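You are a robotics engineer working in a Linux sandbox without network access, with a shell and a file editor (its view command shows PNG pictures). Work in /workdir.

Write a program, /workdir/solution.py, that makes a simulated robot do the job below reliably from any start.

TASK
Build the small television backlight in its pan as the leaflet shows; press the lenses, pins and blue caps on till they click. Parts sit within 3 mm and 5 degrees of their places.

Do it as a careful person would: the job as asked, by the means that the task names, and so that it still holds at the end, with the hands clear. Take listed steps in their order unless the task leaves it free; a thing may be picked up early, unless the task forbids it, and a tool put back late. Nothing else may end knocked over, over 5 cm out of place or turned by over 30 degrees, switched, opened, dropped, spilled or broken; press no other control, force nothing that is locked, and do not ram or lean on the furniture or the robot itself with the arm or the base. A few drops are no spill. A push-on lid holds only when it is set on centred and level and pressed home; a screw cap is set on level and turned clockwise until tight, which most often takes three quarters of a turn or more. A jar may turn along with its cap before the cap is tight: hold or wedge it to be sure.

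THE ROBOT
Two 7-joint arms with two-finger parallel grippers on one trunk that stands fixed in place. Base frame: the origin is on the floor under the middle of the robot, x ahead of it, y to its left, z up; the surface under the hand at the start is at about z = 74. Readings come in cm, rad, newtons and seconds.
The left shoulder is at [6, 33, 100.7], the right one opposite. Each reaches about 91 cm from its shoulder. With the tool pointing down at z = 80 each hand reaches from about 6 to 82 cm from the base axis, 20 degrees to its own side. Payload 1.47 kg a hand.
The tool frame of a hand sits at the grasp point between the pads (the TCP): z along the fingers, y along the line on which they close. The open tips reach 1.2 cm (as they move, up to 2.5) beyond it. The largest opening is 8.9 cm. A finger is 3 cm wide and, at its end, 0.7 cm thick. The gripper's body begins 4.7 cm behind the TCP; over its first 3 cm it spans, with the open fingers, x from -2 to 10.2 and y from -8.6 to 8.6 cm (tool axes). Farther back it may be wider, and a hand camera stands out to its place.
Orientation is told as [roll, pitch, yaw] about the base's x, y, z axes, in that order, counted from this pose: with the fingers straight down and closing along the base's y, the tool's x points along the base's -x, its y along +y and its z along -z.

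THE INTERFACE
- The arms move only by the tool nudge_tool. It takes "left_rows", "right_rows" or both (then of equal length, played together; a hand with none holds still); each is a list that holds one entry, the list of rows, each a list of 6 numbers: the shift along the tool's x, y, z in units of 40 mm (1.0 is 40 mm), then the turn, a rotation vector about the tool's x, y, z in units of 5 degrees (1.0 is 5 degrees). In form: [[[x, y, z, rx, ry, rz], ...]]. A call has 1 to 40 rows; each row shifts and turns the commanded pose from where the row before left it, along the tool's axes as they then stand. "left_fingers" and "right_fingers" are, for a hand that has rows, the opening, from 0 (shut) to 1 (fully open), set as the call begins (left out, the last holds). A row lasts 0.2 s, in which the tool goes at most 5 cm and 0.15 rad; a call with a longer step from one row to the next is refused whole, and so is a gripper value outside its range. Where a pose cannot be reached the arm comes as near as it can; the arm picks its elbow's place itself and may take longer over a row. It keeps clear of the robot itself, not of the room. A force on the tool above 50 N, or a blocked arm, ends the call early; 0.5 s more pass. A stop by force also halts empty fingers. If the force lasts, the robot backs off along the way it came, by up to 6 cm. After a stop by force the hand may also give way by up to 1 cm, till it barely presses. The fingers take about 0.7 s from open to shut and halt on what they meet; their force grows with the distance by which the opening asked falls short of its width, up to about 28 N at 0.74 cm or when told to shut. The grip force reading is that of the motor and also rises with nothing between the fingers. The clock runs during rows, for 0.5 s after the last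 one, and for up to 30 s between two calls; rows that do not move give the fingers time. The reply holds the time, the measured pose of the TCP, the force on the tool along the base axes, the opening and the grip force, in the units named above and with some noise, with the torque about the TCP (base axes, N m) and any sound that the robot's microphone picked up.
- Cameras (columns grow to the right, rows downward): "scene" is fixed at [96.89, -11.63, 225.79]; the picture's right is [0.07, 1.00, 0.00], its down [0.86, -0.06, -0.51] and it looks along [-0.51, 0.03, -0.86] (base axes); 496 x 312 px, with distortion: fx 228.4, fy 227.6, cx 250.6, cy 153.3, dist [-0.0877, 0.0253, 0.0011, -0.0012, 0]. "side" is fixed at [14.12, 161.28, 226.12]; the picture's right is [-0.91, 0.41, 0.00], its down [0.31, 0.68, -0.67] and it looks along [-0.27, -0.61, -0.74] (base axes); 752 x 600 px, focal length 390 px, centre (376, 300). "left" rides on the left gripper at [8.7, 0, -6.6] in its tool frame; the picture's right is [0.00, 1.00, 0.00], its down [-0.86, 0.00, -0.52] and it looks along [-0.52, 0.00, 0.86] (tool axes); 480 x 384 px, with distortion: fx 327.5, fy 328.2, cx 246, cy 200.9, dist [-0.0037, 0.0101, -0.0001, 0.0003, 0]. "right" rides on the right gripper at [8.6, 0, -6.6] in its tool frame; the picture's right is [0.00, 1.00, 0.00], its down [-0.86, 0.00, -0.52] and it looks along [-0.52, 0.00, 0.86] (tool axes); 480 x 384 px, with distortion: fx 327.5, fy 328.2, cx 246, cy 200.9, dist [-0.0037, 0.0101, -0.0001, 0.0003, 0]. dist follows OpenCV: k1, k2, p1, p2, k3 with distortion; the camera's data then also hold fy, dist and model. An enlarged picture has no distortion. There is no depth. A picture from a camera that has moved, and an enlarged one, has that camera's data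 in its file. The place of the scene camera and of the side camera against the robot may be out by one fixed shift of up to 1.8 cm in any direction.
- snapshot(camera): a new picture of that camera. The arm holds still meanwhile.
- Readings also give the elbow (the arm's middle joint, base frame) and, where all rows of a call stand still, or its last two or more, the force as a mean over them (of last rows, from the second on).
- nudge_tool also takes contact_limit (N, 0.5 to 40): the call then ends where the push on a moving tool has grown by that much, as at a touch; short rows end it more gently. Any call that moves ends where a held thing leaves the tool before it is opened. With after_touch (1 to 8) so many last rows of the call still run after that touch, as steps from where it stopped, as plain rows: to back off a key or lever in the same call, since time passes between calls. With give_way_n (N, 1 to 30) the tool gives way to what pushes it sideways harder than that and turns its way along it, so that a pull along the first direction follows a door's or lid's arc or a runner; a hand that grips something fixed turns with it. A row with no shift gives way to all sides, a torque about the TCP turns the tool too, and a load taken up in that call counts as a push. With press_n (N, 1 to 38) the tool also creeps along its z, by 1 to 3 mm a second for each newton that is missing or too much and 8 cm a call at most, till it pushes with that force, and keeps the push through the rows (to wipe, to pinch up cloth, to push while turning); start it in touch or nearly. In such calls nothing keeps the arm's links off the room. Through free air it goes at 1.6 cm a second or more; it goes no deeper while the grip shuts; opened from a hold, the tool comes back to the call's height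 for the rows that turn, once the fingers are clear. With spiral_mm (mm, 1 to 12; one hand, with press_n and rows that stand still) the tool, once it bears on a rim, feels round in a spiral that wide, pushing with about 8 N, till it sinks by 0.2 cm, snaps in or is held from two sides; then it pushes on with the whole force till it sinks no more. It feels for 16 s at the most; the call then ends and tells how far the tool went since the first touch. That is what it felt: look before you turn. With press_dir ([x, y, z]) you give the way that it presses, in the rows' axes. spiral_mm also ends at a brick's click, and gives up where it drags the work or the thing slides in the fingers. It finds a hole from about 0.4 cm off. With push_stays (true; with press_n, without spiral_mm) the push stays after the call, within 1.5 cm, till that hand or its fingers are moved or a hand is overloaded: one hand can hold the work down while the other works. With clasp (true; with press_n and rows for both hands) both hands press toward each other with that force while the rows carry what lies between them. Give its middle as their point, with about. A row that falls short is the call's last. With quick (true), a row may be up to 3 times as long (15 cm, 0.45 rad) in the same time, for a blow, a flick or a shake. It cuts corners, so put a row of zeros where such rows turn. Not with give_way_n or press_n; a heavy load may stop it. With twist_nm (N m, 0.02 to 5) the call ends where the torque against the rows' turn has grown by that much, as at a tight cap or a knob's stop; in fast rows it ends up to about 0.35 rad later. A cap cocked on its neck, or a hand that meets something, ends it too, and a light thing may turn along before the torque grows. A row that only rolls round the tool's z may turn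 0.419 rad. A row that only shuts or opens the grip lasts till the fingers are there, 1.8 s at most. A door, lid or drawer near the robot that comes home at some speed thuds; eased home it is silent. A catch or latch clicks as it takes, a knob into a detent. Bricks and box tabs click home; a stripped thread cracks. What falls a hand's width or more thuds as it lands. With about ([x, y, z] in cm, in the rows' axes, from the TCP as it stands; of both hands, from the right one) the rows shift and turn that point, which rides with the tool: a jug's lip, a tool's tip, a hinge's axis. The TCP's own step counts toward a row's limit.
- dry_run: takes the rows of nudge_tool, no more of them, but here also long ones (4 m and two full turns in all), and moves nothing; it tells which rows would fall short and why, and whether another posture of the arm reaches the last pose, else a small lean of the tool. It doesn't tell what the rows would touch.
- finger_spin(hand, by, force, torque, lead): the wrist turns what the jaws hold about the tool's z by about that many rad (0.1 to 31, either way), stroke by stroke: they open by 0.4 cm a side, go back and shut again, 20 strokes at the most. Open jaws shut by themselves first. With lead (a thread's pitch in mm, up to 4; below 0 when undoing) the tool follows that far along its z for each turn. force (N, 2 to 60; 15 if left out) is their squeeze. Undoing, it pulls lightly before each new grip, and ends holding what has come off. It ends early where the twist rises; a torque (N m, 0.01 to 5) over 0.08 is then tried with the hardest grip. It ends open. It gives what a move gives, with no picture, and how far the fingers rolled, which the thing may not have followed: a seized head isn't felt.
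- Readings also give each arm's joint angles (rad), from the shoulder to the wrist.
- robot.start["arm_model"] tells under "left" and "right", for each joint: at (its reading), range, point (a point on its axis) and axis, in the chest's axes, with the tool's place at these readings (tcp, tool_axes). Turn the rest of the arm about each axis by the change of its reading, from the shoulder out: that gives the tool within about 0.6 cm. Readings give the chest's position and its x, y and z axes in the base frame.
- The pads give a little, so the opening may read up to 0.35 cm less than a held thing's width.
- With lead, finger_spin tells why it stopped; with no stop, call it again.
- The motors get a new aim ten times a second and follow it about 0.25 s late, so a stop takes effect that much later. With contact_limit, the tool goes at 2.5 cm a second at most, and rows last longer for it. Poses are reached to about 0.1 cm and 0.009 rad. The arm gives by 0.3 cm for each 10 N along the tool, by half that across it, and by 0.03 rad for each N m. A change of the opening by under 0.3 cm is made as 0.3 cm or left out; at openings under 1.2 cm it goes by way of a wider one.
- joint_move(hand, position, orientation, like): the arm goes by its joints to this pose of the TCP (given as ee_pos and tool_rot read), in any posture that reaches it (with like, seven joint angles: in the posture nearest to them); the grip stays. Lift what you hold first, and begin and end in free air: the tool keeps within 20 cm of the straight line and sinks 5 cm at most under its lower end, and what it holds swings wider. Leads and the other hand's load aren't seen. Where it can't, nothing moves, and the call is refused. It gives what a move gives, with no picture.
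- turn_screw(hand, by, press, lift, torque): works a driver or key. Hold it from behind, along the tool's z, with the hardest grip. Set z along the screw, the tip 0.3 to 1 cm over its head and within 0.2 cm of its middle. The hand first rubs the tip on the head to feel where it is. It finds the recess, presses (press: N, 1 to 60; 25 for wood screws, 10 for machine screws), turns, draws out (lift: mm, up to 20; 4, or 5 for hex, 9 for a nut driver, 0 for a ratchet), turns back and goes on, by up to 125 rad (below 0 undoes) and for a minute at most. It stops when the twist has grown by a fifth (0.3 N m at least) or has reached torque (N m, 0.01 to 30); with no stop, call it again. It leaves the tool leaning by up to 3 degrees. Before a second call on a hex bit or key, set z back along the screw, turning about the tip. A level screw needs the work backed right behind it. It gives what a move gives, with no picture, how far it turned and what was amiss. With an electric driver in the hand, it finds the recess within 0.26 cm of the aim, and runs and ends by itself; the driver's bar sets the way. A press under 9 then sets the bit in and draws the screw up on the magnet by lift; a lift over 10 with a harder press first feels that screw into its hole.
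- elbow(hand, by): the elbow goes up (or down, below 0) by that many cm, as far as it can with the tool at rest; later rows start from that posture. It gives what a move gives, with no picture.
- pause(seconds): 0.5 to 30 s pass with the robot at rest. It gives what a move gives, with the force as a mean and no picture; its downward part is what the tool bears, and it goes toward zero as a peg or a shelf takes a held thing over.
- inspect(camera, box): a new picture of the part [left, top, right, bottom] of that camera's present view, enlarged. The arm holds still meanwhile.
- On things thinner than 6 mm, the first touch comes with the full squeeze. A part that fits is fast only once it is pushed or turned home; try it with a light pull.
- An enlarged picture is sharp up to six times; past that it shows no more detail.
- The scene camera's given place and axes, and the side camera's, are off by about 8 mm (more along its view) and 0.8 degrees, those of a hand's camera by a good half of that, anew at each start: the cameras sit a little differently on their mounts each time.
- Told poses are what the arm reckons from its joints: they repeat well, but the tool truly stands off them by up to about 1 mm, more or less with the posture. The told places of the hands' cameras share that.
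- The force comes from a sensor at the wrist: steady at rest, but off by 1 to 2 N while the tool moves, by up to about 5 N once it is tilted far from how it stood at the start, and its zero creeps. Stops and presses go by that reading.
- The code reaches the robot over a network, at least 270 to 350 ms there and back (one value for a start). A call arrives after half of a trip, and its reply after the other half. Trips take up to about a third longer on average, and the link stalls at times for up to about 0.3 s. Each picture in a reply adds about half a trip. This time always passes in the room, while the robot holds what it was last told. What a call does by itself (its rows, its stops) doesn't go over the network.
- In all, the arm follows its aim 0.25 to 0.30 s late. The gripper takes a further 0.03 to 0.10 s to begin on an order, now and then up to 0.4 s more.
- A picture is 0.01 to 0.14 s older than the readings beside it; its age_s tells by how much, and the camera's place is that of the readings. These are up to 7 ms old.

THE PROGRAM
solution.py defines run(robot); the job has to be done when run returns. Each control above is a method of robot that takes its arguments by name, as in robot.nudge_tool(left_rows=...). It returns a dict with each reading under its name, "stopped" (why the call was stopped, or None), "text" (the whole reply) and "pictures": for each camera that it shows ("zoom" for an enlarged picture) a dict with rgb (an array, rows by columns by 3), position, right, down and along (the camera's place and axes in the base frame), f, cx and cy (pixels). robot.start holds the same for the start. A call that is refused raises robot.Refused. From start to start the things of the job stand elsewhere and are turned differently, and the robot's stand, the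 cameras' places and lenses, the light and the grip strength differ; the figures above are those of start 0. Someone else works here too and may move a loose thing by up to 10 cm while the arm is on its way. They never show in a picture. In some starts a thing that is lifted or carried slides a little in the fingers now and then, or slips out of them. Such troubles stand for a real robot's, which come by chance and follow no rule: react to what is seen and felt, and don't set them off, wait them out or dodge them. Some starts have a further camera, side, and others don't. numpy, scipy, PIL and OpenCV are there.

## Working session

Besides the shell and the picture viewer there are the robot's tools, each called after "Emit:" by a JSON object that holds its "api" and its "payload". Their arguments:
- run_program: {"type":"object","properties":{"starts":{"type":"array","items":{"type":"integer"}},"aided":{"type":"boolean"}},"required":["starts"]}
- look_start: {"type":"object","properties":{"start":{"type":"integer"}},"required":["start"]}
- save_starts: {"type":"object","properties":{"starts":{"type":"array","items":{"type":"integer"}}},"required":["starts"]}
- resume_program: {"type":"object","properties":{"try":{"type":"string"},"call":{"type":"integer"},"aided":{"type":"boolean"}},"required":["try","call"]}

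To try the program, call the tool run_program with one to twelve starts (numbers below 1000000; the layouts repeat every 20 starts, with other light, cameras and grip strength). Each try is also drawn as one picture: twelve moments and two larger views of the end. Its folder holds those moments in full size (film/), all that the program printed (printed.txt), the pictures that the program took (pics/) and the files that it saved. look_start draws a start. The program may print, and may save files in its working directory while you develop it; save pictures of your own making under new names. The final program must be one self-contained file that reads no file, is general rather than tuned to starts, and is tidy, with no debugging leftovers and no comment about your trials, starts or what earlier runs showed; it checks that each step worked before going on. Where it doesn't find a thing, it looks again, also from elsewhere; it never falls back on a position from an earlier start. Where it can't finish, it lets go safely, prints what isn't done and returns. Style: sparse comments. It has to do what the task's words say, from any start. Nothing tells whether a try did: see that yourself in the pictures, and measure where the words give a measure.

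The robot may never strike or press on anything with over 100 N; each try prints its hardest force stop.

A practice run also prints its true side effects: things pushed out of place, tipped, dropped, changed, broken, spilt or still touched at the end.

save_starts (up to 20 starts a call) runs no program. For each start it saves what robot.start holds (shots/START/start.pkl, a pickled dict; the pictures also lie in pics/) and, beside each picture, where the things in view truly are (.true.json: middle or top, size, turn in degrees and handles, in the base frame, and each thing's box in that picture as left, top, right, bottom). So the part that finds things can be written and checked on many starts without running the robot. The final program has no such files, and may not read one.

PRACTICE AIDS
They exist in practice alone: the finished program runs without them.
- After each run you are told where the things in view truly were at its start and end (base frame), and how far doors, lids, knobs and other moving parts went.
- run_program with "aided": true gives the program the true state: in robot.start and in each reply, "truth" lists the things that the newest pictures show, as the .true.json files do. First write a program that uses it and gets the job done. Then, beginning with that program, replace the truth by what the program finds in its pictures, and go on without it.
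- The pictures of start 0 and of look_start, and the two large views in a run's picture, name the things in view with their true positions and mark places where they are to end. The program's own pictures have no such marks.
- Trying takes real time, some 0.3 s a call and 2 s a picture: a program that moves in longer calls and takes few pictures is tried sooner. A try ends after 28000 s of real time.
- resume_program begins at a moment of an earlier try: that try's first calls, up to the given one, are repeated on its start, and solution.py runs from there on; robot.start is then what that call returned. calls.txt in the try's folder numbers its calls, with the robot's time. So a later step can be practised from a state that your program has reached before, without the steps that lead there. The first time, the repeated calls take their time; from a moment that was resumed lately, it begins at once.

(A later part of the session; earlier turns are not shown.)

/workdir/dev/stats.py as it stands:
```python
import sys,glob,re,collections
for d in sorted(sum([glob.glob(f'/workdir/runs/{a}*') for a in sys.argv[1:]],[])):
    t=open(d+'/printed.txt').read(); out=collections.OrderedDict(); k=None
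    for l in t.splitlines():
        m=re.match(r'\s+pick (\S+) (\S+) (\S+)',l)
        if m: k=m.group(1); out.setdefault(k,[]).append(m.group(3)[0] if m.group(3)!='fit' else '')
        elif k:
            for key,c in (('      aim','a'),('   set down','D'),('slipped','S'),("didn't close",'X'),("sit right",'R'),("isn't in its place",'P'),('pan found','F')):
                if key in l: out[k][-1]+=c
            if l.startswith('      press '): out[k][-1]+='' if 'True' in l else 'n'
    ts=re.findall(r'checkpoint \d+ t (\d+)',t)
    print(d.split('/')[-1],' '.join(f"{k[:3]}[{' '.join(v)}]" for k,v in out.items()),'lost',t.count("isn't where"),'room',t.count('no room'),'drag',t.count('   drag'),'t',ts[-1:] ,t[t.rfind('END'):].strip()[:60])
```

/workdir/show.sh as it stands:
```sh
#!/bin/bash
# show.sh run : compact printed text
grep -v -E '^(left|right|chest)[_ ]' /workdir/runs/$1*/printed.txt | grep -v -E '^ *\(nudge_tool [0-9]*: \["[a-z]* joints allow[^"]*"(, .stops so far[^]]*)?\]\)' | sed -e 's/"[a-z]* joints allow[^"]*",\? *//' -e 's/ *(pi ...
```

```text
truly, at the start (base frame, cm): small backlight pan middle [71.7, -7.8, 76.3], turned -90.0 degrees; short light strip middle [53.6, -8.9, 75.6], turned -109.0 degrees; short light strip middle [57.8, -36.1, 74.2], turned -6.0 degrees; short light strip middle [60.2, -29.3, 74.2], turned -127.0 degrees; small white reflector middle [69.8, 17.1, 74.9], turned -98.0 degrees; small diffuser middle [80.7, -38.1, 76.1], turned -74.0 degrees; black panel frame middle [56.0, -38.0, 74.6], turned 98.0 degrees; round lens middle [53.6, 29.5, 75.8], turned -90.0 degrees; round lens middle [53.6, 25.5, 75.8], turned -90.0 degrees; round lens middle [53.6, 21.5, 75.8], turned -90.0 degrees; round lens middle [58.6, 29.5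, 75.8], turned -90.0 degrees; round lens middle [58.6, 25.5, 75.8], turned -90.0 degrees; round lens middle [58.6, 21.5, 75.8], turned -90.0 degrees; support pin middle [48.6, 36.6, 73.5], turned 146.0 degrees; support pin middle [50.1, 13.8, 74.8], turned 131.0 degrees; blue push cap middle [64.7, 30.8, 74.6], turned 180.0 degrees
truly, at the end (base frame, cm): small backlight pan middle [71.3, -8.0, 76.3], turned -90.0 degrees; small white reflector middle [71.4, -7.8, 75.7], turned -89.0 degrees; small diffuser middle [71.3, -8.0, 76.9], turned 90.0 degrees; black panel frame middle [71.3, -8.0, 77.4], turned -90.0 degrees; blue push cap middle [78.0, -18.5, 78.5], turned 174.0 degrees; blue push cap middle [64.6, 2.6, 78.5], turned 97.0 degrees; silver tuner middle [56.6, -58.1, 74.8], turned -90.0 degrees; black loudspeaker middle [65.6, -57.5, 74.9], turned -92.0 degrees; white tray middle [64.6, 62.5, 75.2], turned -90.0 degrees; white spares box right front ear middle [56.0, -74.1, 74.1], turned to -0.0 degrees (shut 90.0, open 0.0); white spares box inner wall middle [67.1, -68.7, 74.1], turned to 0.0 degrees (shut 90.0, open 0.0); white spares box wall top middle [67.1, -71.4, 74.1], turned to -0.0 degrees (shut 90.0, open 0.0); orange lens pack middle [74.6, -57.5, 75.0], turned -95.0 degrees; white spares box front wall middle [67.1, -74.2, 74.1], turned to -0.0 degrees (shut 90.0, open 0.0); white spares box right side middle [56.0, -84.8, 74.1], turned to 0.0 degrees (shut 90.0, open 0.0); white spares box left front ear middle [78.2, -74.1, 74.1], turned to -0.0 degrees (shut 90.0, open 0.0)
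truly, parts that move: white spares box right front ear turns from 90 (shut) to 0 (open) degrees: -0 at the start, -0 to -0 on the way, -0 at the end; white spares box inner wall turns from 90 (shut) to 0 (open) degrees: 0 at the start, 0 to 0 on the way, 0 at the end; white spares box wall top turns from 90 (shut) to 0 (open) degrees: -0 at the start, -0 to -0 on the way, -0 at the end; white spares box front wall turns from 90 (shut) to 0 (open) degrees: -0 at the start, -0 to -0 on the way, -0 at the end; white spares box right side turns from 90 (shut) to 0 (open) degrees: 0 at the start, 0 to 0 on the way, 0 at the end; white spares box left front ear turns from 90 (shut) to 0 (open) degrees: -0 at the start, -0 to -0 on the way, -0 at the end
                                                                                                                                                                                                                                                                                                                                                                                                                                                                                                                                                                                                                                                                                                                                                                                                                                                                                                                                                                                                                                                                                                                                                                                                                                                                                                                                                                                                                                                                                                                                                                                                                                                                                                        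                                                                                                                                                                                                                                                                                                                                                                                                                                                                                                                                                                                                                                                                                                                                                                                                                                                                                     END {}

start 147: the program ran to its end; ended at 1208 s after 619 calls; force stops 0; side effects: none; picture: runs/039_start147/film.png
truly, at the start (base frame, cm): small backlight pan middle [68.7, -27.8, 76.3], turned -89.0 degrees; short light strip middle [70.4, -10.3, 74.2], turned -63.0 degrees; short light strip middle [52.3, -39.1, 75.0], turned 3.0 degrees; short light strip middle [54.3, -55.2, 74.2], turned 10.0 degrees; small white reflector middle [88.1, 5.5, 74.9], turned -179.0 degrees; small diffuser middle [74.3, -57.7, 76.1], turned -97.0 degrees; black panel frame middle [55.5, -53.2, 74.4], turned -86.0 degrees; round lens middle [53.6, 9.5, 75.8], turned -90.0 degrees; round lens middle [53.6, 5.5, 75.8], turned -90.0 degrees; round lens middle [53.6, 1.5, 75.8], turned -90.0 degrees; round lens middle [58.6, 9.5, 75.8], turned -90.0 degrees; round lens middle [58.6, 5.5, 75.8], turned -90.0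 degrees; round lens middle [58.6, 1.5, 75.8], turned -90.0 degrees; support pin middle [46.8, -14.4, 74.5], turned 65.0 degrees; support pin middle [70.3, 2.4, 74.5], turned 157.0 degrees; blue push cap middle [50.1, -8.2, 74.6], turned 134.0 degrees
truly, at the end (base frame, cm): small backlight pan middle [68.2, -27.6, 76.3], turned -89.0 degrees; short light strip middle [68.2, -27.6, 74.9], turned -89.0 degrees; small white reflector middle [68.1, -27.7, 75.7], turned 91.0 degrees; small diffuser middle [68.2, -27.6, 76.9], turned -89.0 degrees; black panel frame middle [68.2, -27.6, 77.4], turned 91.0 degrees; blue push cap middle [61.7, -38.3, 78.5], turned 106.0 degrees; blue push cap middle [74.9, -38.1, 78.5], turned -107.0 degrees; blue push cap middle [74.6, -16.9, 78.5], turned -65.0 degrees; white tray middle [64.6, 42.5, 75.2], turned -90.0 degrees; silver tuner middle [56.6, -78.1, 74.8], turned -90.0 degrees; plate rest middle [74.3, -57.7, 75.0], turned -97.0 degrees; black loudspeaker middle [65.6, -77.5, 74.9], turned -92.0 degrees; orange lens pack middle [74.6, -77.5, 75.0], turned -95.0 degrees; strip rest middle [54.3, -26.0, 74.8], turned -90.0 degrees; white spares box inner wall middle [67.1, -88.7, 74.1], turned to 0.0 degrees (shut 90.0, open 0.0); white spares box wall top middle [67.1, -91.4, 74.1], turned to -0.0 degrees (shut 90.0, open 0.0)
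truly, parts that move: white spares box inner wall turns from 90 (shut) to 0 (open) degrees: 0 at the start, 0 to 0 on the way, 0 at the end; white spares box wall top turns from 90 (shut) to 0 (open) degrees: -0 at the start, -0 to -0 on the way, -0 at the end
                                                                                                                                                                                                                                                                                                                                                                                                                                                                                                                                                                                                                                                                                                                                                                                                                                                                                                                                                                                                                                                                                                                                                                                                                                                                                                                                                                                                                                                                                                                                                                                                                                                                                                                                                                                                                                                                                                                                                                                                                                                                                                                                                                                                                         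                                                                                                                                                                                                                                                                                                                                                                    END {}

start 148: the program ran to its end; ended at 1027 s after 578 calls; force stops 0; side effects: none; picture: runs/039_start148/film.png
truly, at the start (base frame, cm): small backlight pan middle [74.8, -23.0, 76.3], turned -89.0 degrees; short light strip middle [63.1, -17.3, 75.4], turned 171.0 degrees; short light strip middle [67.0, -53.2, 74.7], turned -45.0 degrees; short light strip middle [65.4, -56.6, 74.6], turned 81.0 degrees; small white reflector middle [80.4, 0.7, 74.9], turned -97.0 degrees; small diffuser middle [83.7, -53.1, 76.1], turned -84.0 degrees; black panel frame middle [64.2, -53.4, 74.4], turned -84.0 degrees; round lens middle [58.6, 14.5, 75.8], turned -90.0 degrees; round lens middle [58.6, 10.5, 75.8], turned -90.0 degrees; round lens middle [58.6, 6.5, 75.8], turned -90.0 degrees; round lens middle [63.6, 14.5, 75.8], turned -90.0 degrees; round lens middle [63.6, 10.5, 75.8], turned -90.0 degrees; round lens middle [63.6, 6.5, 75.8], turned -90.0 degrees; support pin middle [75.6, 18.7, 74.5], turned -178.0 degrees; support pin middle [70.5, 12.0, 74.5], turned -78.0 degrees; blue push cap middle [52.5, -9.4, 74.6], turned 132.0 degrees
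truly, at the end (base frame, cm): small backlight pan middle [75.1, -22.8, 76.3], turned -90.0 degrees; short light strip middle [75.1, -22.7, 74.9], turned -90.0 degrees; small white reflector middle [74.7, -21.0, 77.1], turned -90.0 degrees; small diffuser middle [83.7, -53.1, 76.1], turned -84.0 degrees; black panel frame middle [61.6, -45.9, 74.4], turned 0.0 degrees; support pin middle [75.6, 18.7, 74.5], turned -178.0 degrees; support pin middle [70.5, 12.0, 74.5], turned -78.0 degrees; blue push cap middle [70.1, 8.2, 74.6], turned 97.0 degrees; silver tuner middle [61.6, -73.1, 74.8], turned -90.0 degrees; white tray middle [69.6, 47.5, 75.2], turned -90.0 degrees; black loudspeaker middle [70.6, -72.5, 74.9], turned -92.0 degrees; orange lens pack middle [79.6, -72.5, 75.0], turned -95.0 degrees; white spares box inner wall middle [72.1, -83.7, 74.1], turned to 0.0 degrees (shut 90.0, open 0.0); white spares box front wall middle [72.1, -89.2, 74.1], turned to -0.0 degrees (shut 90.0, open 0.0); strip rest middle [59.6, -21.3, 74.8], turned -100.0 degrees
truly, parts that move: white spares box inner wall turns from 90 (shut) to 0 (open) degrees: 0 at the start, 0 to 0 on the way, 0 at the end; white spares box front wall turns from 90 (shut) to 0 (open) degrees: -0 at the start, -0 to -0 on the way, -0 at the end; white spares box right front ear turns from 90 (shut) to 0 (open) degrees: -0 at the start, -0 to -0 on the way, -0 at the end; white spares box wall top turns from 90 (shut) to 0 (open) degrees: -0 at the start, -0 to -0 on the way, -0 at the end
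                                                                                                                                                                                                                                                                                                                                                                                                                                                                                                                                                                                                                                                                                                                                                                                                                                                                                                                                                                                                                                                                                                                                                                                                                                                                                                                                                                                                                                                                                                                                                                                                                                                                                                                                                                                                                                                                                                                                                                                                                                                                                                                                                                                                                                                                                                                                                                                                                                                                                                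                                END {'reflector': 1, 'pin': 2, 'diffuser': 1, 'frame': 1, 'cap': 4}

start 151: the program ran to its end; ended at 382 s after 166 calls; force stops 0; side effects: none; picture: runs/039_start151/film.png
truly, at the start (base frame, cm): small backlight pan middle [66.1, -11.5, 76.3], turned -91.0 degrees; short light strip middle [58.6, 4.1, 74.8], turned -75.0 degrees; short light strip middle [73.7, 8.4, 75.2], turned 48.0 degrees; short light strip middle [58.6, 5.5, 74.8], turned -77.0 degrees; small white reflector middle [71.2, 17.0, 74.9], turned -2.0 degrees; small diffuser middle [70.2, -40.1, 76.1], turned -96.0 degrees; black panel frame middle [50.0, -41.7, 74.4], turned -96.0 degrees; round lens middle [48.6, 24.5, 75.8], turned -90.0 degrees; round lens middle [48.6, 20.5, 75.8], turned -90.0 degrees; round lens middle [48.6, 16.5, 75.8], turned -90.0 degrees; round lens middle [53.6, 24.5, 75.8], turned -90.0 degrees; round lens middle [53.6, 20.5, 75.8], turned -90.0 degrees; round lens middle [53.6, 16.5, 75.8], turned -90.0 degrees; support pin middle [41.2, 5.1, 74.5], turned 134.0 degrees; support pin middle [81.3, -4.4, 74.5], turned -63.0 degrees; blue push cap middle [42.8, 10.6, 74.6], turned 11.0 degrees
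truly, at the end (base frame, cm): small backlight pan middle [66.1, -11.5, 76.3], turned -91.0 degrees; short light strip middle [58.5, 5.2, 74.7], turned -69.0 degrees; short light strip middle [66.2, -5.1, 74.9], turned 89.0 degrees; short light strip middle [58.4, 7.1, 74.7], turned -69.0 degrees; small white reflector middle [71.2, 17.0, 74.9], turned -2.0 degrees; small diffuser middle [70.2, -40.1, 76.1], turned -96.0 degrees; black panel frame middle [50.0, -41.7, 74.4], turned -96.0 degrees; round lens middle [48.6, 24.5, 75.8], turned -90.0 degrees; round lens middle [48.6, 16.5, 75.8], turned -90.0 degrees; round lens middle [53.6, 24.5, 75.8], turned -90.0 degrees; round lens middle [53.6, 20.5, 75.8], turned -90.0 degrees; round lens middle [53.6, 16.5, 75.8], turned -90.0 degrees; support pin middle [41.2, 5.1, 74.5], turned 134.0 degrees; blue push cap middle [42.8, 10.6, 74.6], turned 11.0 degrees; blue push cap middle [43.7, 12.0, 74.6], turned -32.0 degrees; peg board middle [51.1, 14.5, 74.8], turned -90.0 degrees
truly, parts that move: white spares box inner wall turns from 90 (shut) to 0 (open) degrees: 0 at the start, 0 to 0 on the way, 0 at the end; white spares box left side turns from 90 (shut) to 0 (open) degrees: 0 at the start, 0 to 0 on the way, 0 at the end; white spares box wall top turns from 90 (shut) to 0 (open) degrees: -0 at the start, -0 to -0 on the way, -0 at the end; white spares box left front ear turns from 90 (shut) to 0 (open) degrees: -0 at the start, -0 to -0 on the way, -0 at the end; white spares box front wall turns from 90 (shut) to 0 (open) degrees: -0 at the start, -0 to -0 on the way, -0 at the end; white spares box right side turns from 90 (shut) to 0 (open) degrees: 0 at the start, 0 to 0 on the way, 0 at the end;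 white spares box right front ear turns from 90 (shut) to 0 (open) degrees: -0 at the start, -0 to -0 on the way, -0 at the end
                                                                                                                                                                                                                                                                                                                                                                                                                                                                                                                                                                                                                                                                                                                                                                                                                                                                                                                                                                                                                                                                                                                                                                                                                                                                                                                                                                                                                                                                                                                                                                                                                                                                                                                                                                                                                                                                                                                                                                                                                                                                                                                                                                                                                                                                                                                                                                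                                                                                                                                         END {'strip': 2, 'lens': 6, 'reflector': 1, 'pin': 2, 'diffuser': 1, 'frame': 1, 'cap': 4}

start 154: the program ran to its end; ended at 1054 s after 538 calls; force stops 0; side effects: none; picture: runs/039_start154/film.png
truly, at the start (base frame, cm): small backlight pan middle [69.1, -17.8, 76.3], turned -92.0 degrees; short light strip middle [55.4, -38.8, 74.6], turned -85.0 degrees; short light strip middle [51.6, -34.9, 74.8], turned 66.0 degrees; small white reflector middle [80.5, 11.0, 74.9], turned 90.0 degrees; small diffuser middle [74.6, -44.5, 76.1], turned -90.0 degrees; black panel frame middle [56.5, -46.8, 74.4], turned -76.0 degrees; round lens middle [57.4, 18.9, 75.8], turned -88.0 degrees; round lens middle [57.6, 14.9, 75.8], turned -88.0 degrees; round lens middle [57.7, 10.9, 75.8], turned -88.0 degrees; round lens middle [62.4, 19.1, 75.8], turned -88.0 degrees; round lens middle [62.5, 15.1, 75.8], turned -88.0 degrees; round lens middle [62.7, 11.1, 75.8], turned -88.0 degrees; support pin middle [50.3, 19.3, 74.5], turned -42.0 degrees; support pin middle [53.4, 8.3, 74.5], turned 176.0 degrees; blue push cap middle [53.1, -1.4, 74.6], turned 3.0 degrees; blue push cap middle [80.8, -13.0, 74.6], turned 88.0 degrees
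truly, at the end (base frame, cm): small backlight pan middle [68.5, -18.0, 76.3], turned -91.0 degrees; short light strip middle [68.7, -11.6, 74.9], turned 89.0 degrees; small white reflector middle [68.5, -18.1, 75.7], turned 89.0 degrees; small diffuser middle [68.6, -18.0, 76.9], turned -91.0 degrees; black panel frame middle [68.6, -18.0, 77.4], turned 89.0 degrees; blue push cap middle [61.7, -28.5, 78.5], turned -155.0 degrees; silver tuner middle [56.6, -68.1, 74.8], turned -90.0 degrees; white tray middle [64.6, 52.5, 75.2], turned -90.0 degrees; black loudspeaker middle [65.6, -67.5, 74.9], turned -92.0 degrees; orange lens pack middle [74.6, -67.5, 75.0], turned -95.0 degrees; plate rest middle [74.6, -44.5, 75.0], turned -90.0 degrees; white spares box inner wall middle [67.1, -78.7, 74.1], turned to 0.0 degrees (shut 90.0, open 0.0); white spares box right side middle [56.0, -94.8, 74.1], turned to 0.0 degrees (shut 90.0, open 0.0); white spares box middle [67.1, -94.8, 74.1], turned 180.0 degrees
truly, parts that move: white spares box inner wall turns from 90 (shut) to 0 (open) degrees: 0 at the start, 0 to 0 on the way, 0 at the end; white spares box right side turns from 90 (shut) to 0 (open) degrees: 0 at the start, 0 to 0 on the way, 0 at the end
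                                                                                                                                                                                                                                                                                                                                                                                                                                                                                                                                                                                                                                                                                                                                                                                                                                                                                                                                                                                                                                                                                                                                                                                                                                                                                                                                                                                                                                                                                                                                                                                                                                                                                                                                                                                                                                                                                                                                                                                                                                                                                                                                                                                                                                                                                                                                                                                                                                                                                                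                                                                                             END {}

start 156: the program ran to its end; ended at 1400 s after 677 calls; force stops 0; side effects: none; picture: runs/039_start156/film.png
truly, at the start (base frame, cm): small backlight pan middle [69.2, -16.4, 76.3], turned -87.0 degrees; short light strip middle [64.2, 7.2, 74.2], turned -1.0 degrees; short light strip middle [72.5, 6.7, 74.6], turned -97.0 degrees; short light strip middle [48.8, -25.4, 74.2], turned 22.0 degrees; small white reflector middle [72.6, 10.5, 74.9], turned -90.0 degrees; small diffuser middle [75.4, -45.2, 76.1], turned -100.0 degrees; black panel frame middle [56.6, -43.5, 74.4], turned -90.0 degrees; round lens middle [53.6, 19.5, 75.8], turned -90.0 degrees; round lens middle [53.6, 15.5, 75.8], turned -90.0 degrees; round lens middle [53.6, 11.5, 75.8], turned -90.0 degrees; round lens middle [58.6, 19.5, 75.8], turned -90.0 degrees; round lens middle [58.6, 15.5, 75.8], turned -90.0 degrees; round lens middle [58.6, 11.5, 75.8], turned -90.0 degrees; support pin middle [48.0, 5.4, 74.5], turned -15.0 degrees; support pin middle [46.6, -6.9, 74.5], turned -162.0 degrees; blue push cap middle [81.9, 4.6, 74.6], turned 92.0 degrees
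truly, at the end (base frame, cm): small backlight pan middle [68.3, -16.0, 76.3], turned -89.0 degrees; short light strip middle [68.3, -16.0, 74.9], turned 91.0 degrees; short light strip middle [68.2, -9.6, 74.9], turned -89.0 degrees; short light strip middle [68.4, -22.4, 74.9], turned 91.0 degrees; small white reflector middle [68.3, -16.0, 75.7], turned -89.0 degrees; small diffuser middle [68.3, -16.0, 76.9], turned -89.0 degrees; black panel frame middle [68.3, -16.0, 77.4], turned 91.0 degrees; blue push cap middle [61.5, -5.5, 78.5], turned 83.0 degrees; blue push cap middle [74.7, -5.2, 78.5], turned 109.0 degrees; silver tuner middle [56.6, -68.1, 74.8], turned -90.0 degrees; white tray middle [64.6, 52.5, 75.2], turned -90.0 degrees; black loudspeaker middle [65.6, -67.5, 74.9], turned -92.0 degrees; orange lens pack middle [74.6, -67.5, 75.0], turned -95.0 degrees; plate rest middle [75.4, -45.2, 75.0], turned -100.0 degrees; white spares box inner wall middle [67.1, -78.7, 74.1], turned to 0.0 degrees (shut 90.0, open 0.0); white spares box right front ear middle [56.0, -84.1, 74.1], turned to -0.0 degrees (shut 90.0, open 0.0)
truly, parts that move: white spares box inner wall turns from 90 (shut) to 0 (open) degrees: 0 at the start, 0 to 0 on the way, 0 at the end; white spares box right front ear turns from 90 (shut) to 0 (open) degrees: -0 at the start, -0 to -0 on the way, -0 at the end; white spares box wall top turns from 90 (shut) to 0 (open) degrees: -0 at the start, -0 to -0 on the way, -0 at the end; white spares box front wall turns from 90 (shut) to 0 (open) degrees: -0 at the start, -0 to -0 on the way, -0 at the end
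                                                                                                                                                                                                                                                                                                                                                                                                                                                                                                                                                                                                                                                                                                                                                                                                                                                                                                                                                                                                                                                                                                                                                                                                                                                                                                                                                                                                                                                                                                                                                                                                                                                                                                                                                                                                                                                                                                                                                                                                                                                                                                                                                                                                                                                                                                                                                                                                                                                                                                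                                                                                             END {}
```

```bash
cd /workdir && python3 dev/stats.py 039; cat /tmp/t_search.log | tail -30; tail -25 /tmp/t_bench.log; cat short.sh tailx.sh
```

```text
039_start140 str[a aa a] len[a a a S a a a] ref[a] pin[sD tD sD tD a a] dif[a] fra[aFa] cap[a a annann a] lost 0 room 0 drag 0 t ['1168'] END {}
039_start142 str[a a X S sX sD tD a] len[a a a a a a] ref[a] pin[tD anna sX] lost 7 room 5 drag 2 t ['2285'] END {'pin': 1, 'diffuser': 1, 'frame': 1, 'cap': 4}
039_start143 str[a a a] fra[D aFa] len[a a a S sD tD tD a tD a a] ref[a] pin[sD tD a tD tD a] dif[a] cap[a a a a] lost 2 room 1 drag 0 t ['1324'] END {}
039_start147 str[aP a a a] len[a a a a a a] ref[a] pin[tD a tD sD tD a] dif[a] fra[a] cap[a tD tD a a a] lost 0 room 0 drag 0 t ['1206'] END {}
039_start148 str[sD SF a S a S sX a] fra[D] len[a a a annann a S a] ref[S] lost 1 room 2 drag 0 t ['920'] END {'reflector': 1, 'pin': 2, 'diffuser': 1, 'frame': 1, 'c
039_start151 str[a X X] lost 3 room 5 drag 3 t ['369'] END {'strip': 2, 'lens': 6, 'reflector': 1, 'pin': 2, 'diffu
039_start154 str[a a a] len[a a a a a a] ref[a] pin[tD a tD an] dif[a] fra[a] cap[a Fa tD tD a a] lost 1 room 0 drag 0 t ['1052'] END {}
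039_start156 str[a X a X X a] len[a a a a a a] ref[a] pin[tD an tD sD a] dif[a] fra[aFaFa] cap[a a annann a] lost 2 room 3 drag 3 t ['1395'] END {}
02588 72 z75.3 t90 d2 rank 0 err 0.1 | 0.76* 0.48 0.48 0.45 0.44 0.42 63s
02588 80 z74.8 t180 d7 rank 0 err 0.1 | 0.55* 0.48 0.48 0.46 0.44 0.42 210s
02590 48 z74.8 t180 d2 rank 0 err 0.3 | 0.50* 0.42 0.41 0.41 177s
02592 38 z74.4 t180 d1 rank 0 err 0.1 | 0.81* 0.46 0.42 0.41 0.40 0.39 33s
02763 88 z74.5 t0 d1 rank 0 err 0.7 | 0.57* 0.46 0.45 0.45 0.44 0.43 40s
02763 99 z74.8 t30 d5 rank 0 err 0.4 | 0.52* 0.44 0.43 0.42 0.40 28s
02765 46 z75.3 t77 d1 rank 0 err 0.6 | 0.61* 0.55 0.45 0.45 0.42 0.42 61s
02765 57 z74.4 t0 d11 rank -1 err 9.0 | 0.70 0.45 0.43 0.42 0.41 0.41 70s
02765 63 z75.2 t0 d7 rank -1 err 9.0 | 0.75 0.48 0.40 0.38 0.38 0.37 42s
02765 69 z75.2 t0 d7 rank 0 err 0.2 | 0.59* 0.43 0.42 0.39 0.39 0.37 39s
02765 131 z74.8 t180 d8 rank -1 err 9.0 | 0.60 0.60 0.57 0.55 0.51 0.49 95s
02767 56 z74.9 t90 d13 rank 0 err 0.1 | 0.69* 0.51 0.45 0.43 0.43 0.42 69s
02767 80 z74.4 t180 d7 rank 0 err 0.2 | 0.73* 0.47 0.43 0.42 0.39 0.37 36s
02771 50 z74.8 t0 d0 rank 0 err 0.4 | 0.61* 0.55 0.49 0.48 0.47 0.43 59s
02773 53 z74.9 t170 d3 rank 0 err 0.7 | 0.52* 0.47 0.47 0.46 0.45 0.43 83s
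02778 81 z75.0 t145 d6 rank 0 err 0.6 | 0.51* 0.46 0.43 0.42 0.41 0.41 84s
02778 97 z75.2 t0 d0 rank 0 err 0.1 | 0.66* 0.48 0.43 0.42 0.38 23s
02782 41 z74.8 t180 d2 rank 0 err 0.4 | 0.47* 0.41 0.39 0.39 0.38 30s
02783 94 z74.8 t0 d0 rank 0 err 0.0 | 0.63* 0.48 0.47 0.46 0.45 0.37 55s
02783 100 z74.8 t0 d0 rank 0 err 0.2 | 0.60* 0.45 0.44 0.44 0.44 0.41 92s
02789 94 z75.3 t90 d4 rank 0 err 0.6 | 0.57* 0.45 0.44 0.42 71s
02789 159 z75.0 t160 d2 rank 1 err 0.6 | 0.54 0.53* 0.45 0.45 0.43 0.41 19s
30 [22, 1, 0, 0, 7]
02767 119 z74.5 t106 d1 rank 0 err 0.1 | 0.83* 0.56 0.41 15s
02796 76 z74.9 t39 d13 rank -1 err 9.0 | 0.41 13s
2 [1, 0, 0, 0, 1]
02778 172 z74.6 t87 d4 rank 0 err 0.1 | 0.78* 2s
02796 127 z74.6 t87 d11 rank 0 err 0.3 | 0.61* 1s
02796 179 z78.5 t0 d11 rank 0 err 0.4 | 0.57* 4s
3 [3, 0, 0, 0, 0]
20 [1.9, 2.7, 2.2, 2.3, 3.4, 2.4, 7.5, 0.7, 16.4, 4.0] missing {} [0.97, 0.81, 0.38] [75.36, 75.3]
21 [3.6, 1.8, 1.5, 1.8, 2.0, 3.0, 10.2, 1.3, 18.3, 3.7] missing {} [0.94, 0.8, 0.78] [75.35, 75.36]
22 [3.0, 2.5, 1.3, 1.8, 2.7, 2.6, 9.3, 1.7, 17.9, 1.6] missing {'pin': 1, 'cap': 1} [0.93, 0.88, 0.88] [75.29, 75.26]
23 [2.0, 2.3, 2.3, 3.0, 2.9, 2.4, 19.6, 2.0, 106.7, 29.3] missing {} [0.93, 0.92, 0.63] [75.32, 75.35]
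24 [14.9, 8.4, 1.6, 2.7, 1.5, 2.8, 9.4, 1.4, 20.1, 3.9] missing {} [0.92, 0.89, 0.8] [75.37, 75.3]
25 [5.4, 3.8, 3.1, 3.1, 3.5, 1.8, 9.2, 1.4, 18.7, 8.8] missing {} [0.94, 0.91, 0.71] [75.36, 75.33]
26 [2.6, 2.7, 1.7, 2.2, 4.3, 3.3, 8.1, 1.6, 23.8, 14.6] missing {} [0.97, 0.95, 0.94] [75.33, 75.36]
27 [1.7, 3.3, 3.6, 4.4, 2.3, 1.9, 7.3, 1.3, 15.6, 11.8] missing {'cap': 1} [0.9, 0.89, 0.84] [75.46, 75.49]
28 [9.4, 7.8, 4.1, 4.7, 4.7, 4.6, 9.5, 1.9, 26.3, 2.6] missing {} [0.88, 0.86, 0.77] [75.34, 75.3]
29 [3.1, 2.8, 2.2, 4.2, 3.8, 2.0, 28.9, 2.4, 32.2, 3.8] missing {} [0.95, 0.94, 0.86] [75.29, 75.29]
30 [2.6, 2.5, 2.2, 4.1, 4.3, 4.7, 11.0, 1.0, 13.2, 3.3] missing {'cap': 1} [0.93, 0.92, 0.9] [75.33, 75.34]
31 [3.5, 1.7, 1.4, 2.9, 2.5, 3.9, 17.3, 1.3, 11.5, 8.9] missing {} [0.91, 0.8, 0.67] [75.27, 75.36]
32 [8.1, 7.6, 4.5, 6.7, 2.8, 2.4, 6.1, 0.7, 6.8, 2.5] missing {} [0.92, 0.9, 0.89] [75.29, 75.31]
33 [1.9, 1.4, 1.5, 0.9, 0.8, 0.7, 4.6, 0.7, 10.5, 1.0] missing {'cap': 1} [0.95, 0.92, 0.89] [75.46, 75.38]
34 [1.7, 1.7, 0.8, 0.7, 0.8, 0.6, 3.2, 0.4, 6.0, 1.1] missing {} [0.91, 0.9, 0.88] [75.27, 75.47]
35 [1.0, 0.9, 0.7, 0.6, 0.8, 0.6, 2.5, 0.4, 4.6, 1.1] missing {} [0.94, 0.94, 0.91] [75.4, 75.4]
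36 [1.0, 0.9, 0.7, 0.8, 0.8, 0.9, 4.3, 0.4, 4.2, 1.4] missing {} [0.95, 0.82, 0.55] [75.34, 75.28]
37 [1.0, 0.9, 0.8, 0.9, 0.8, 0.8, 2.8, 0.4, 3.3, 1.1] missing {} [0.91, 0.83, 0.53] [75.33, 75.28]
38 [0.9, 0.9, 0.7, 0.8, 0.8, 0.8, 3.5, 0.4, 5.1, 1.2] missing {} [0.96, 0.78, 0.67] [75.32, 75.29]
39 [1.1, 1.0, 0.8, 0.9, 0.7, 0.9, 5.1, 1.0, 3.7, 1.7] missing {'cap': 1} [0.95, 0.92, 0.84] [75.49, 75.41]
#!/bin/bash
W=${W:-150} ./show.sh $1 | grep -v -E '^ *(aim|sway|down|pan |seat |press|level)|hold firm|^ *$|heard: snap|^#[0-9]* pan|untangle' | sed -e 's/array(//g; s/np.float64//g; s/## checkpoint/##/'
#!/bin/bash
# tailx.sh RUN N : the last N lines of the compact log
./short.sh $1 | cut -c1-140 | grep -v -E 'grounded|^ circled' | tail -n $2
```

```bash
cd /workdir && grep -v "^ *(pic" runs/039_start151/printed.txt | cut -c1-260 | head -120
```

```text
[('strip', [73.8, 8.4, 75.2]), ('strip', [58.6, 4.1, 75.0]), ('strip', [58.6, 5.5, 74.9]), ('pin', [41.0, 4.5, 74.7]), ('pin', [80.8, -4.5, 75.1]), ('cap', [43.8, 12.0, 75.3]), ('cap', [46.9, -25.0, 74.9]), ('cap', [52.3, -24.6, 75.0]), ('cap', [43.0, 11.2, 74
## checkpoint 23 t 38 done 0
      untangle [-2.6  -0.22  2.06  2.04  0.35  0.76 -0.38]
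      strip 0.92 2 [73.74  8.39 75.02] 15.476856565471223
      level 0.4 [73.75  8.31 75.33]
      grounded -0.07
   pick strip left fit 2.6 [72.9  8.4 77.9] [-46.  19.  13.]
      short -0.13 False width 1.79 [ 0.  -0.2 -0.4]
      hold firm 0.90 [-0.08  0.02  0.  ] 0.49 loose 0.92 [-0.08  0.03 -0.05] [-2.51 -0.89 -1.95]
      hold firm 0.74 [-0.   -0.01  0.  ] 0.0 loose 0.77 [-0.02 -0.   -0.1 ] [-4.09 -1.8  -2.26]
      pan 0.88 [ 0.   -0.12 -0.05] 0.02 0.26
      aim [-1. 29.  0.] [ 0.02  0.05 -0.07] [-0.21  0.13  0.33]
      sway 0.09 [0.2 2.5 1.2]
      down 0.04 [0.4 1.  0. ]
      lit 2
      seated 0.80 pan 0.94 [[0.03, -0.04, -0.15], [0.03, -0.04, -0.08], [0.02, -0.04, -0.18], [0.02, -0.04, -0.12]]
## checkpoint 50 t 115 done 1
      strip 0.84 2 [58.69  4.05 74.7 ] 13.304090483962636
      level 0.52 [58.62  4.03 74.52]
      grounded -0.17
      strip 0.83 2 [58.68  4.04 74.6 ] 6.549399987837269
      level 0.58 [58.67  4.04 74.52]
      grounded -0.31
strip: there is no room for the fingers
## checkpoint 56 t 124 done 1
      strip 0.63 2 [58.6   5.54 74.73] 10.267311324736164
      level 0.39 [58.59  5.5  74.49]
      grounded -0.18
strip: there is no room for the fingers
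## checkpoint 62 t 139 done 1
   drag strip left [59.12  5.26 77.72] [-27.55  20.     0.  ] [61.49  8.3  74.88] 0
      on it [ 0.07 -0.11 -0.1 ] [0.4 0.3 0.1]
      strip 0.26 0 [61.07  7.77 74.14] 25.495582982727267
      level 0.15 [60.77  7.7  74.  ]
      TRUE ([58.7, 5.6, 74.8], 10, -77.0)
strip: it isn't where it was seen
   search strip [(array([58.7,  5.5, 74.7]), 0.7)]
## checkpoint 80 t 178 done 1
      strip 0.64 2 [58.7   5.54 74.6 ] 7.7877833391291045
      level 0.46 [58.66  5.54 74.46]
      grounded -0.26
strip: there is no room for the fingers
## checkpoint 84 t 193 done 1
   drag strip left [58.94  5.01 77.6 ] [-67.5  20.   -0. ] [61.59  8.32 74.76] 0
      on it [ 0.03 -0.06 -0.03] [0.6 0.4 0.6]
      strip 0.26 0 [61.    7.88 74.04] 25.55425827316013
      level 0.18 [60.8   7.98 74.  ]
      TRUE ([58.8, 5.7, 74.7], 6, -76.0)
strip: it isn't where it was seen
   search strip [(array([58.8,  5.7, 74.5]), 0.7)]
## checkpoint 100 t 227 done 1
      strip 0.72 2 [58.84  5.63 74.5 ] 5.290851777419722
      level 0.58 [58.82  5.66 74.32]
      grounded -0.28
      untangle [ 0.23  0.47  0.15  1.92 -2.51 -0.04  2.38]
      strip 0.71 2 [58.84  5.63 74.51] 5.896389947879802
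      level 0.51 [58.83  5.65 74.33]
      grounded -0.26
      strip 0.73 2 [58.83  5.7  74.52] 21.781357877081525
      level 0.53 [58.83  5.66 74.  ]
      grounded -0.34
      TRUE ([58.8, 5.7, 74.7], 6, -76.0)
strip: there is no room for the fingers
## checkpoint 111 t 262 done 1
   drag strip left [59.36  5.39 77.84] [-27.31  20.    -0.  ] [61.72  8.45 75.  ] 0
      on it [ 0.07 -0.06 -0.37] [ 1.  -0.2  1.2]
      strip 0.19 0 [60.75  8.03 74.76] 23.609530794854162
      level 0.19 [60.75  8.03 74.76]
      TRUE ([58.8, 5.7, 74.7], 6, -76.0)
strip: it isn't where it was seen
   search strip [(array([58.8,  5.7, 74.5]), 0.72)]
## checkpoint 130 t 304 done 1
      strip 0.75 2 [58.85  5.67 74.48] 6.347334394861305
      level 0.51 [58.84  5.71 74.  ]
      grounded -0.32
      strip 0.71 2 [58.84  5.66 74.48] 5.856514727515793
      level 0.52 [58.84  5.7  74.  ]
      grounded -0.29
   pick strip left fit 25.0 [64.5  7.1 76.6] [14.  9.  0.]
      short 0.33 True width 0.00 [0.  0.9 3.4]
strip: the fingers didn't close on it
## checkpoint 144 t 339 done 1
      strip 0.93 2 [58.84  4.43 74.58] 6.62031833349873
      level 0.58 [58.83  4.43 74.49]
      grounded -0.14
   pick strip right fit 6.3 [58.1  4.1 77.4] [11. 23.  3.]
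      short 0.24 True width 0.00 [ 1.4 -0.2  3.3]
strip: the fingers didn't close on it
## checkpoint 160 t 369 done 1
      strip 0.89 2 [58.51  5.16 74.57] 8.461682820957103
      level 0.56 [58.55  5.16 74.84]
      grounded -0.29
strip: there is no room for the fingers
dev abort



                                                                                                                                                                                                                                                                    
```

```bash
cd /workdir && ls runs/039_start151/pics | head -50; cat dev/mx.py; cd dev && python3 mx.py 3 1.0 039_start151:12-17
```

```text
000_left.json
000_left.png
000_right.json
000_right.png
000_scene.json
000_scene.png
000_side.json
000_side.png
005_left.json
005_left.png
008_left.json
008_left.png
010_left.json
010_left.png
013_left.json
013_left.png
017_right.json
017_right.png
019_right.json
019_right.png
022_right.json
022_right.png
024_right.json
024_right.png
027_right.json
027_right.png
029_right.json
029_right.png
037_zoom.json
037_zoom.png
040_zoom.json
040_zoom.png
049_zoom.json
049_zoom.png
053_zoom.json
053_zoom.png
054_left.json
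054_left.png
064_zoom.json
064_zoom.png
066_zoom.json
066_zoom.png
068_zoom.json
068_zoom.png
071_zoom.json
071_zoom.png
075_zoom.json
075_zoom.png
079_zoom.json
079_zoom.png
# mx.py cols scale RUN:k,k-k RUN:... -> out/m.png
from rv import *
a=sys.argv; ims=[]
for t in a[3:]:
    run,ks=t.split(':'); V=load(run)
    for r in ks.split(','):
        for k in range(int(r.split('-')[0]),int(r.split('-')[-1])+1):
            s=float(a[2]); im=cv2.resize(V[k].rgb,None,fx=s,fy=s,interpolation=cv2.INTER_AREA if s<1 else cv2.INTER_CUBIC); cv2.putText(im,run[-2:]+':'+str(k),(4,16),0,.5,(255,0,0),2); ims.append(im)
save('/workdir/out/m.png',ims,int(a[1]))
```

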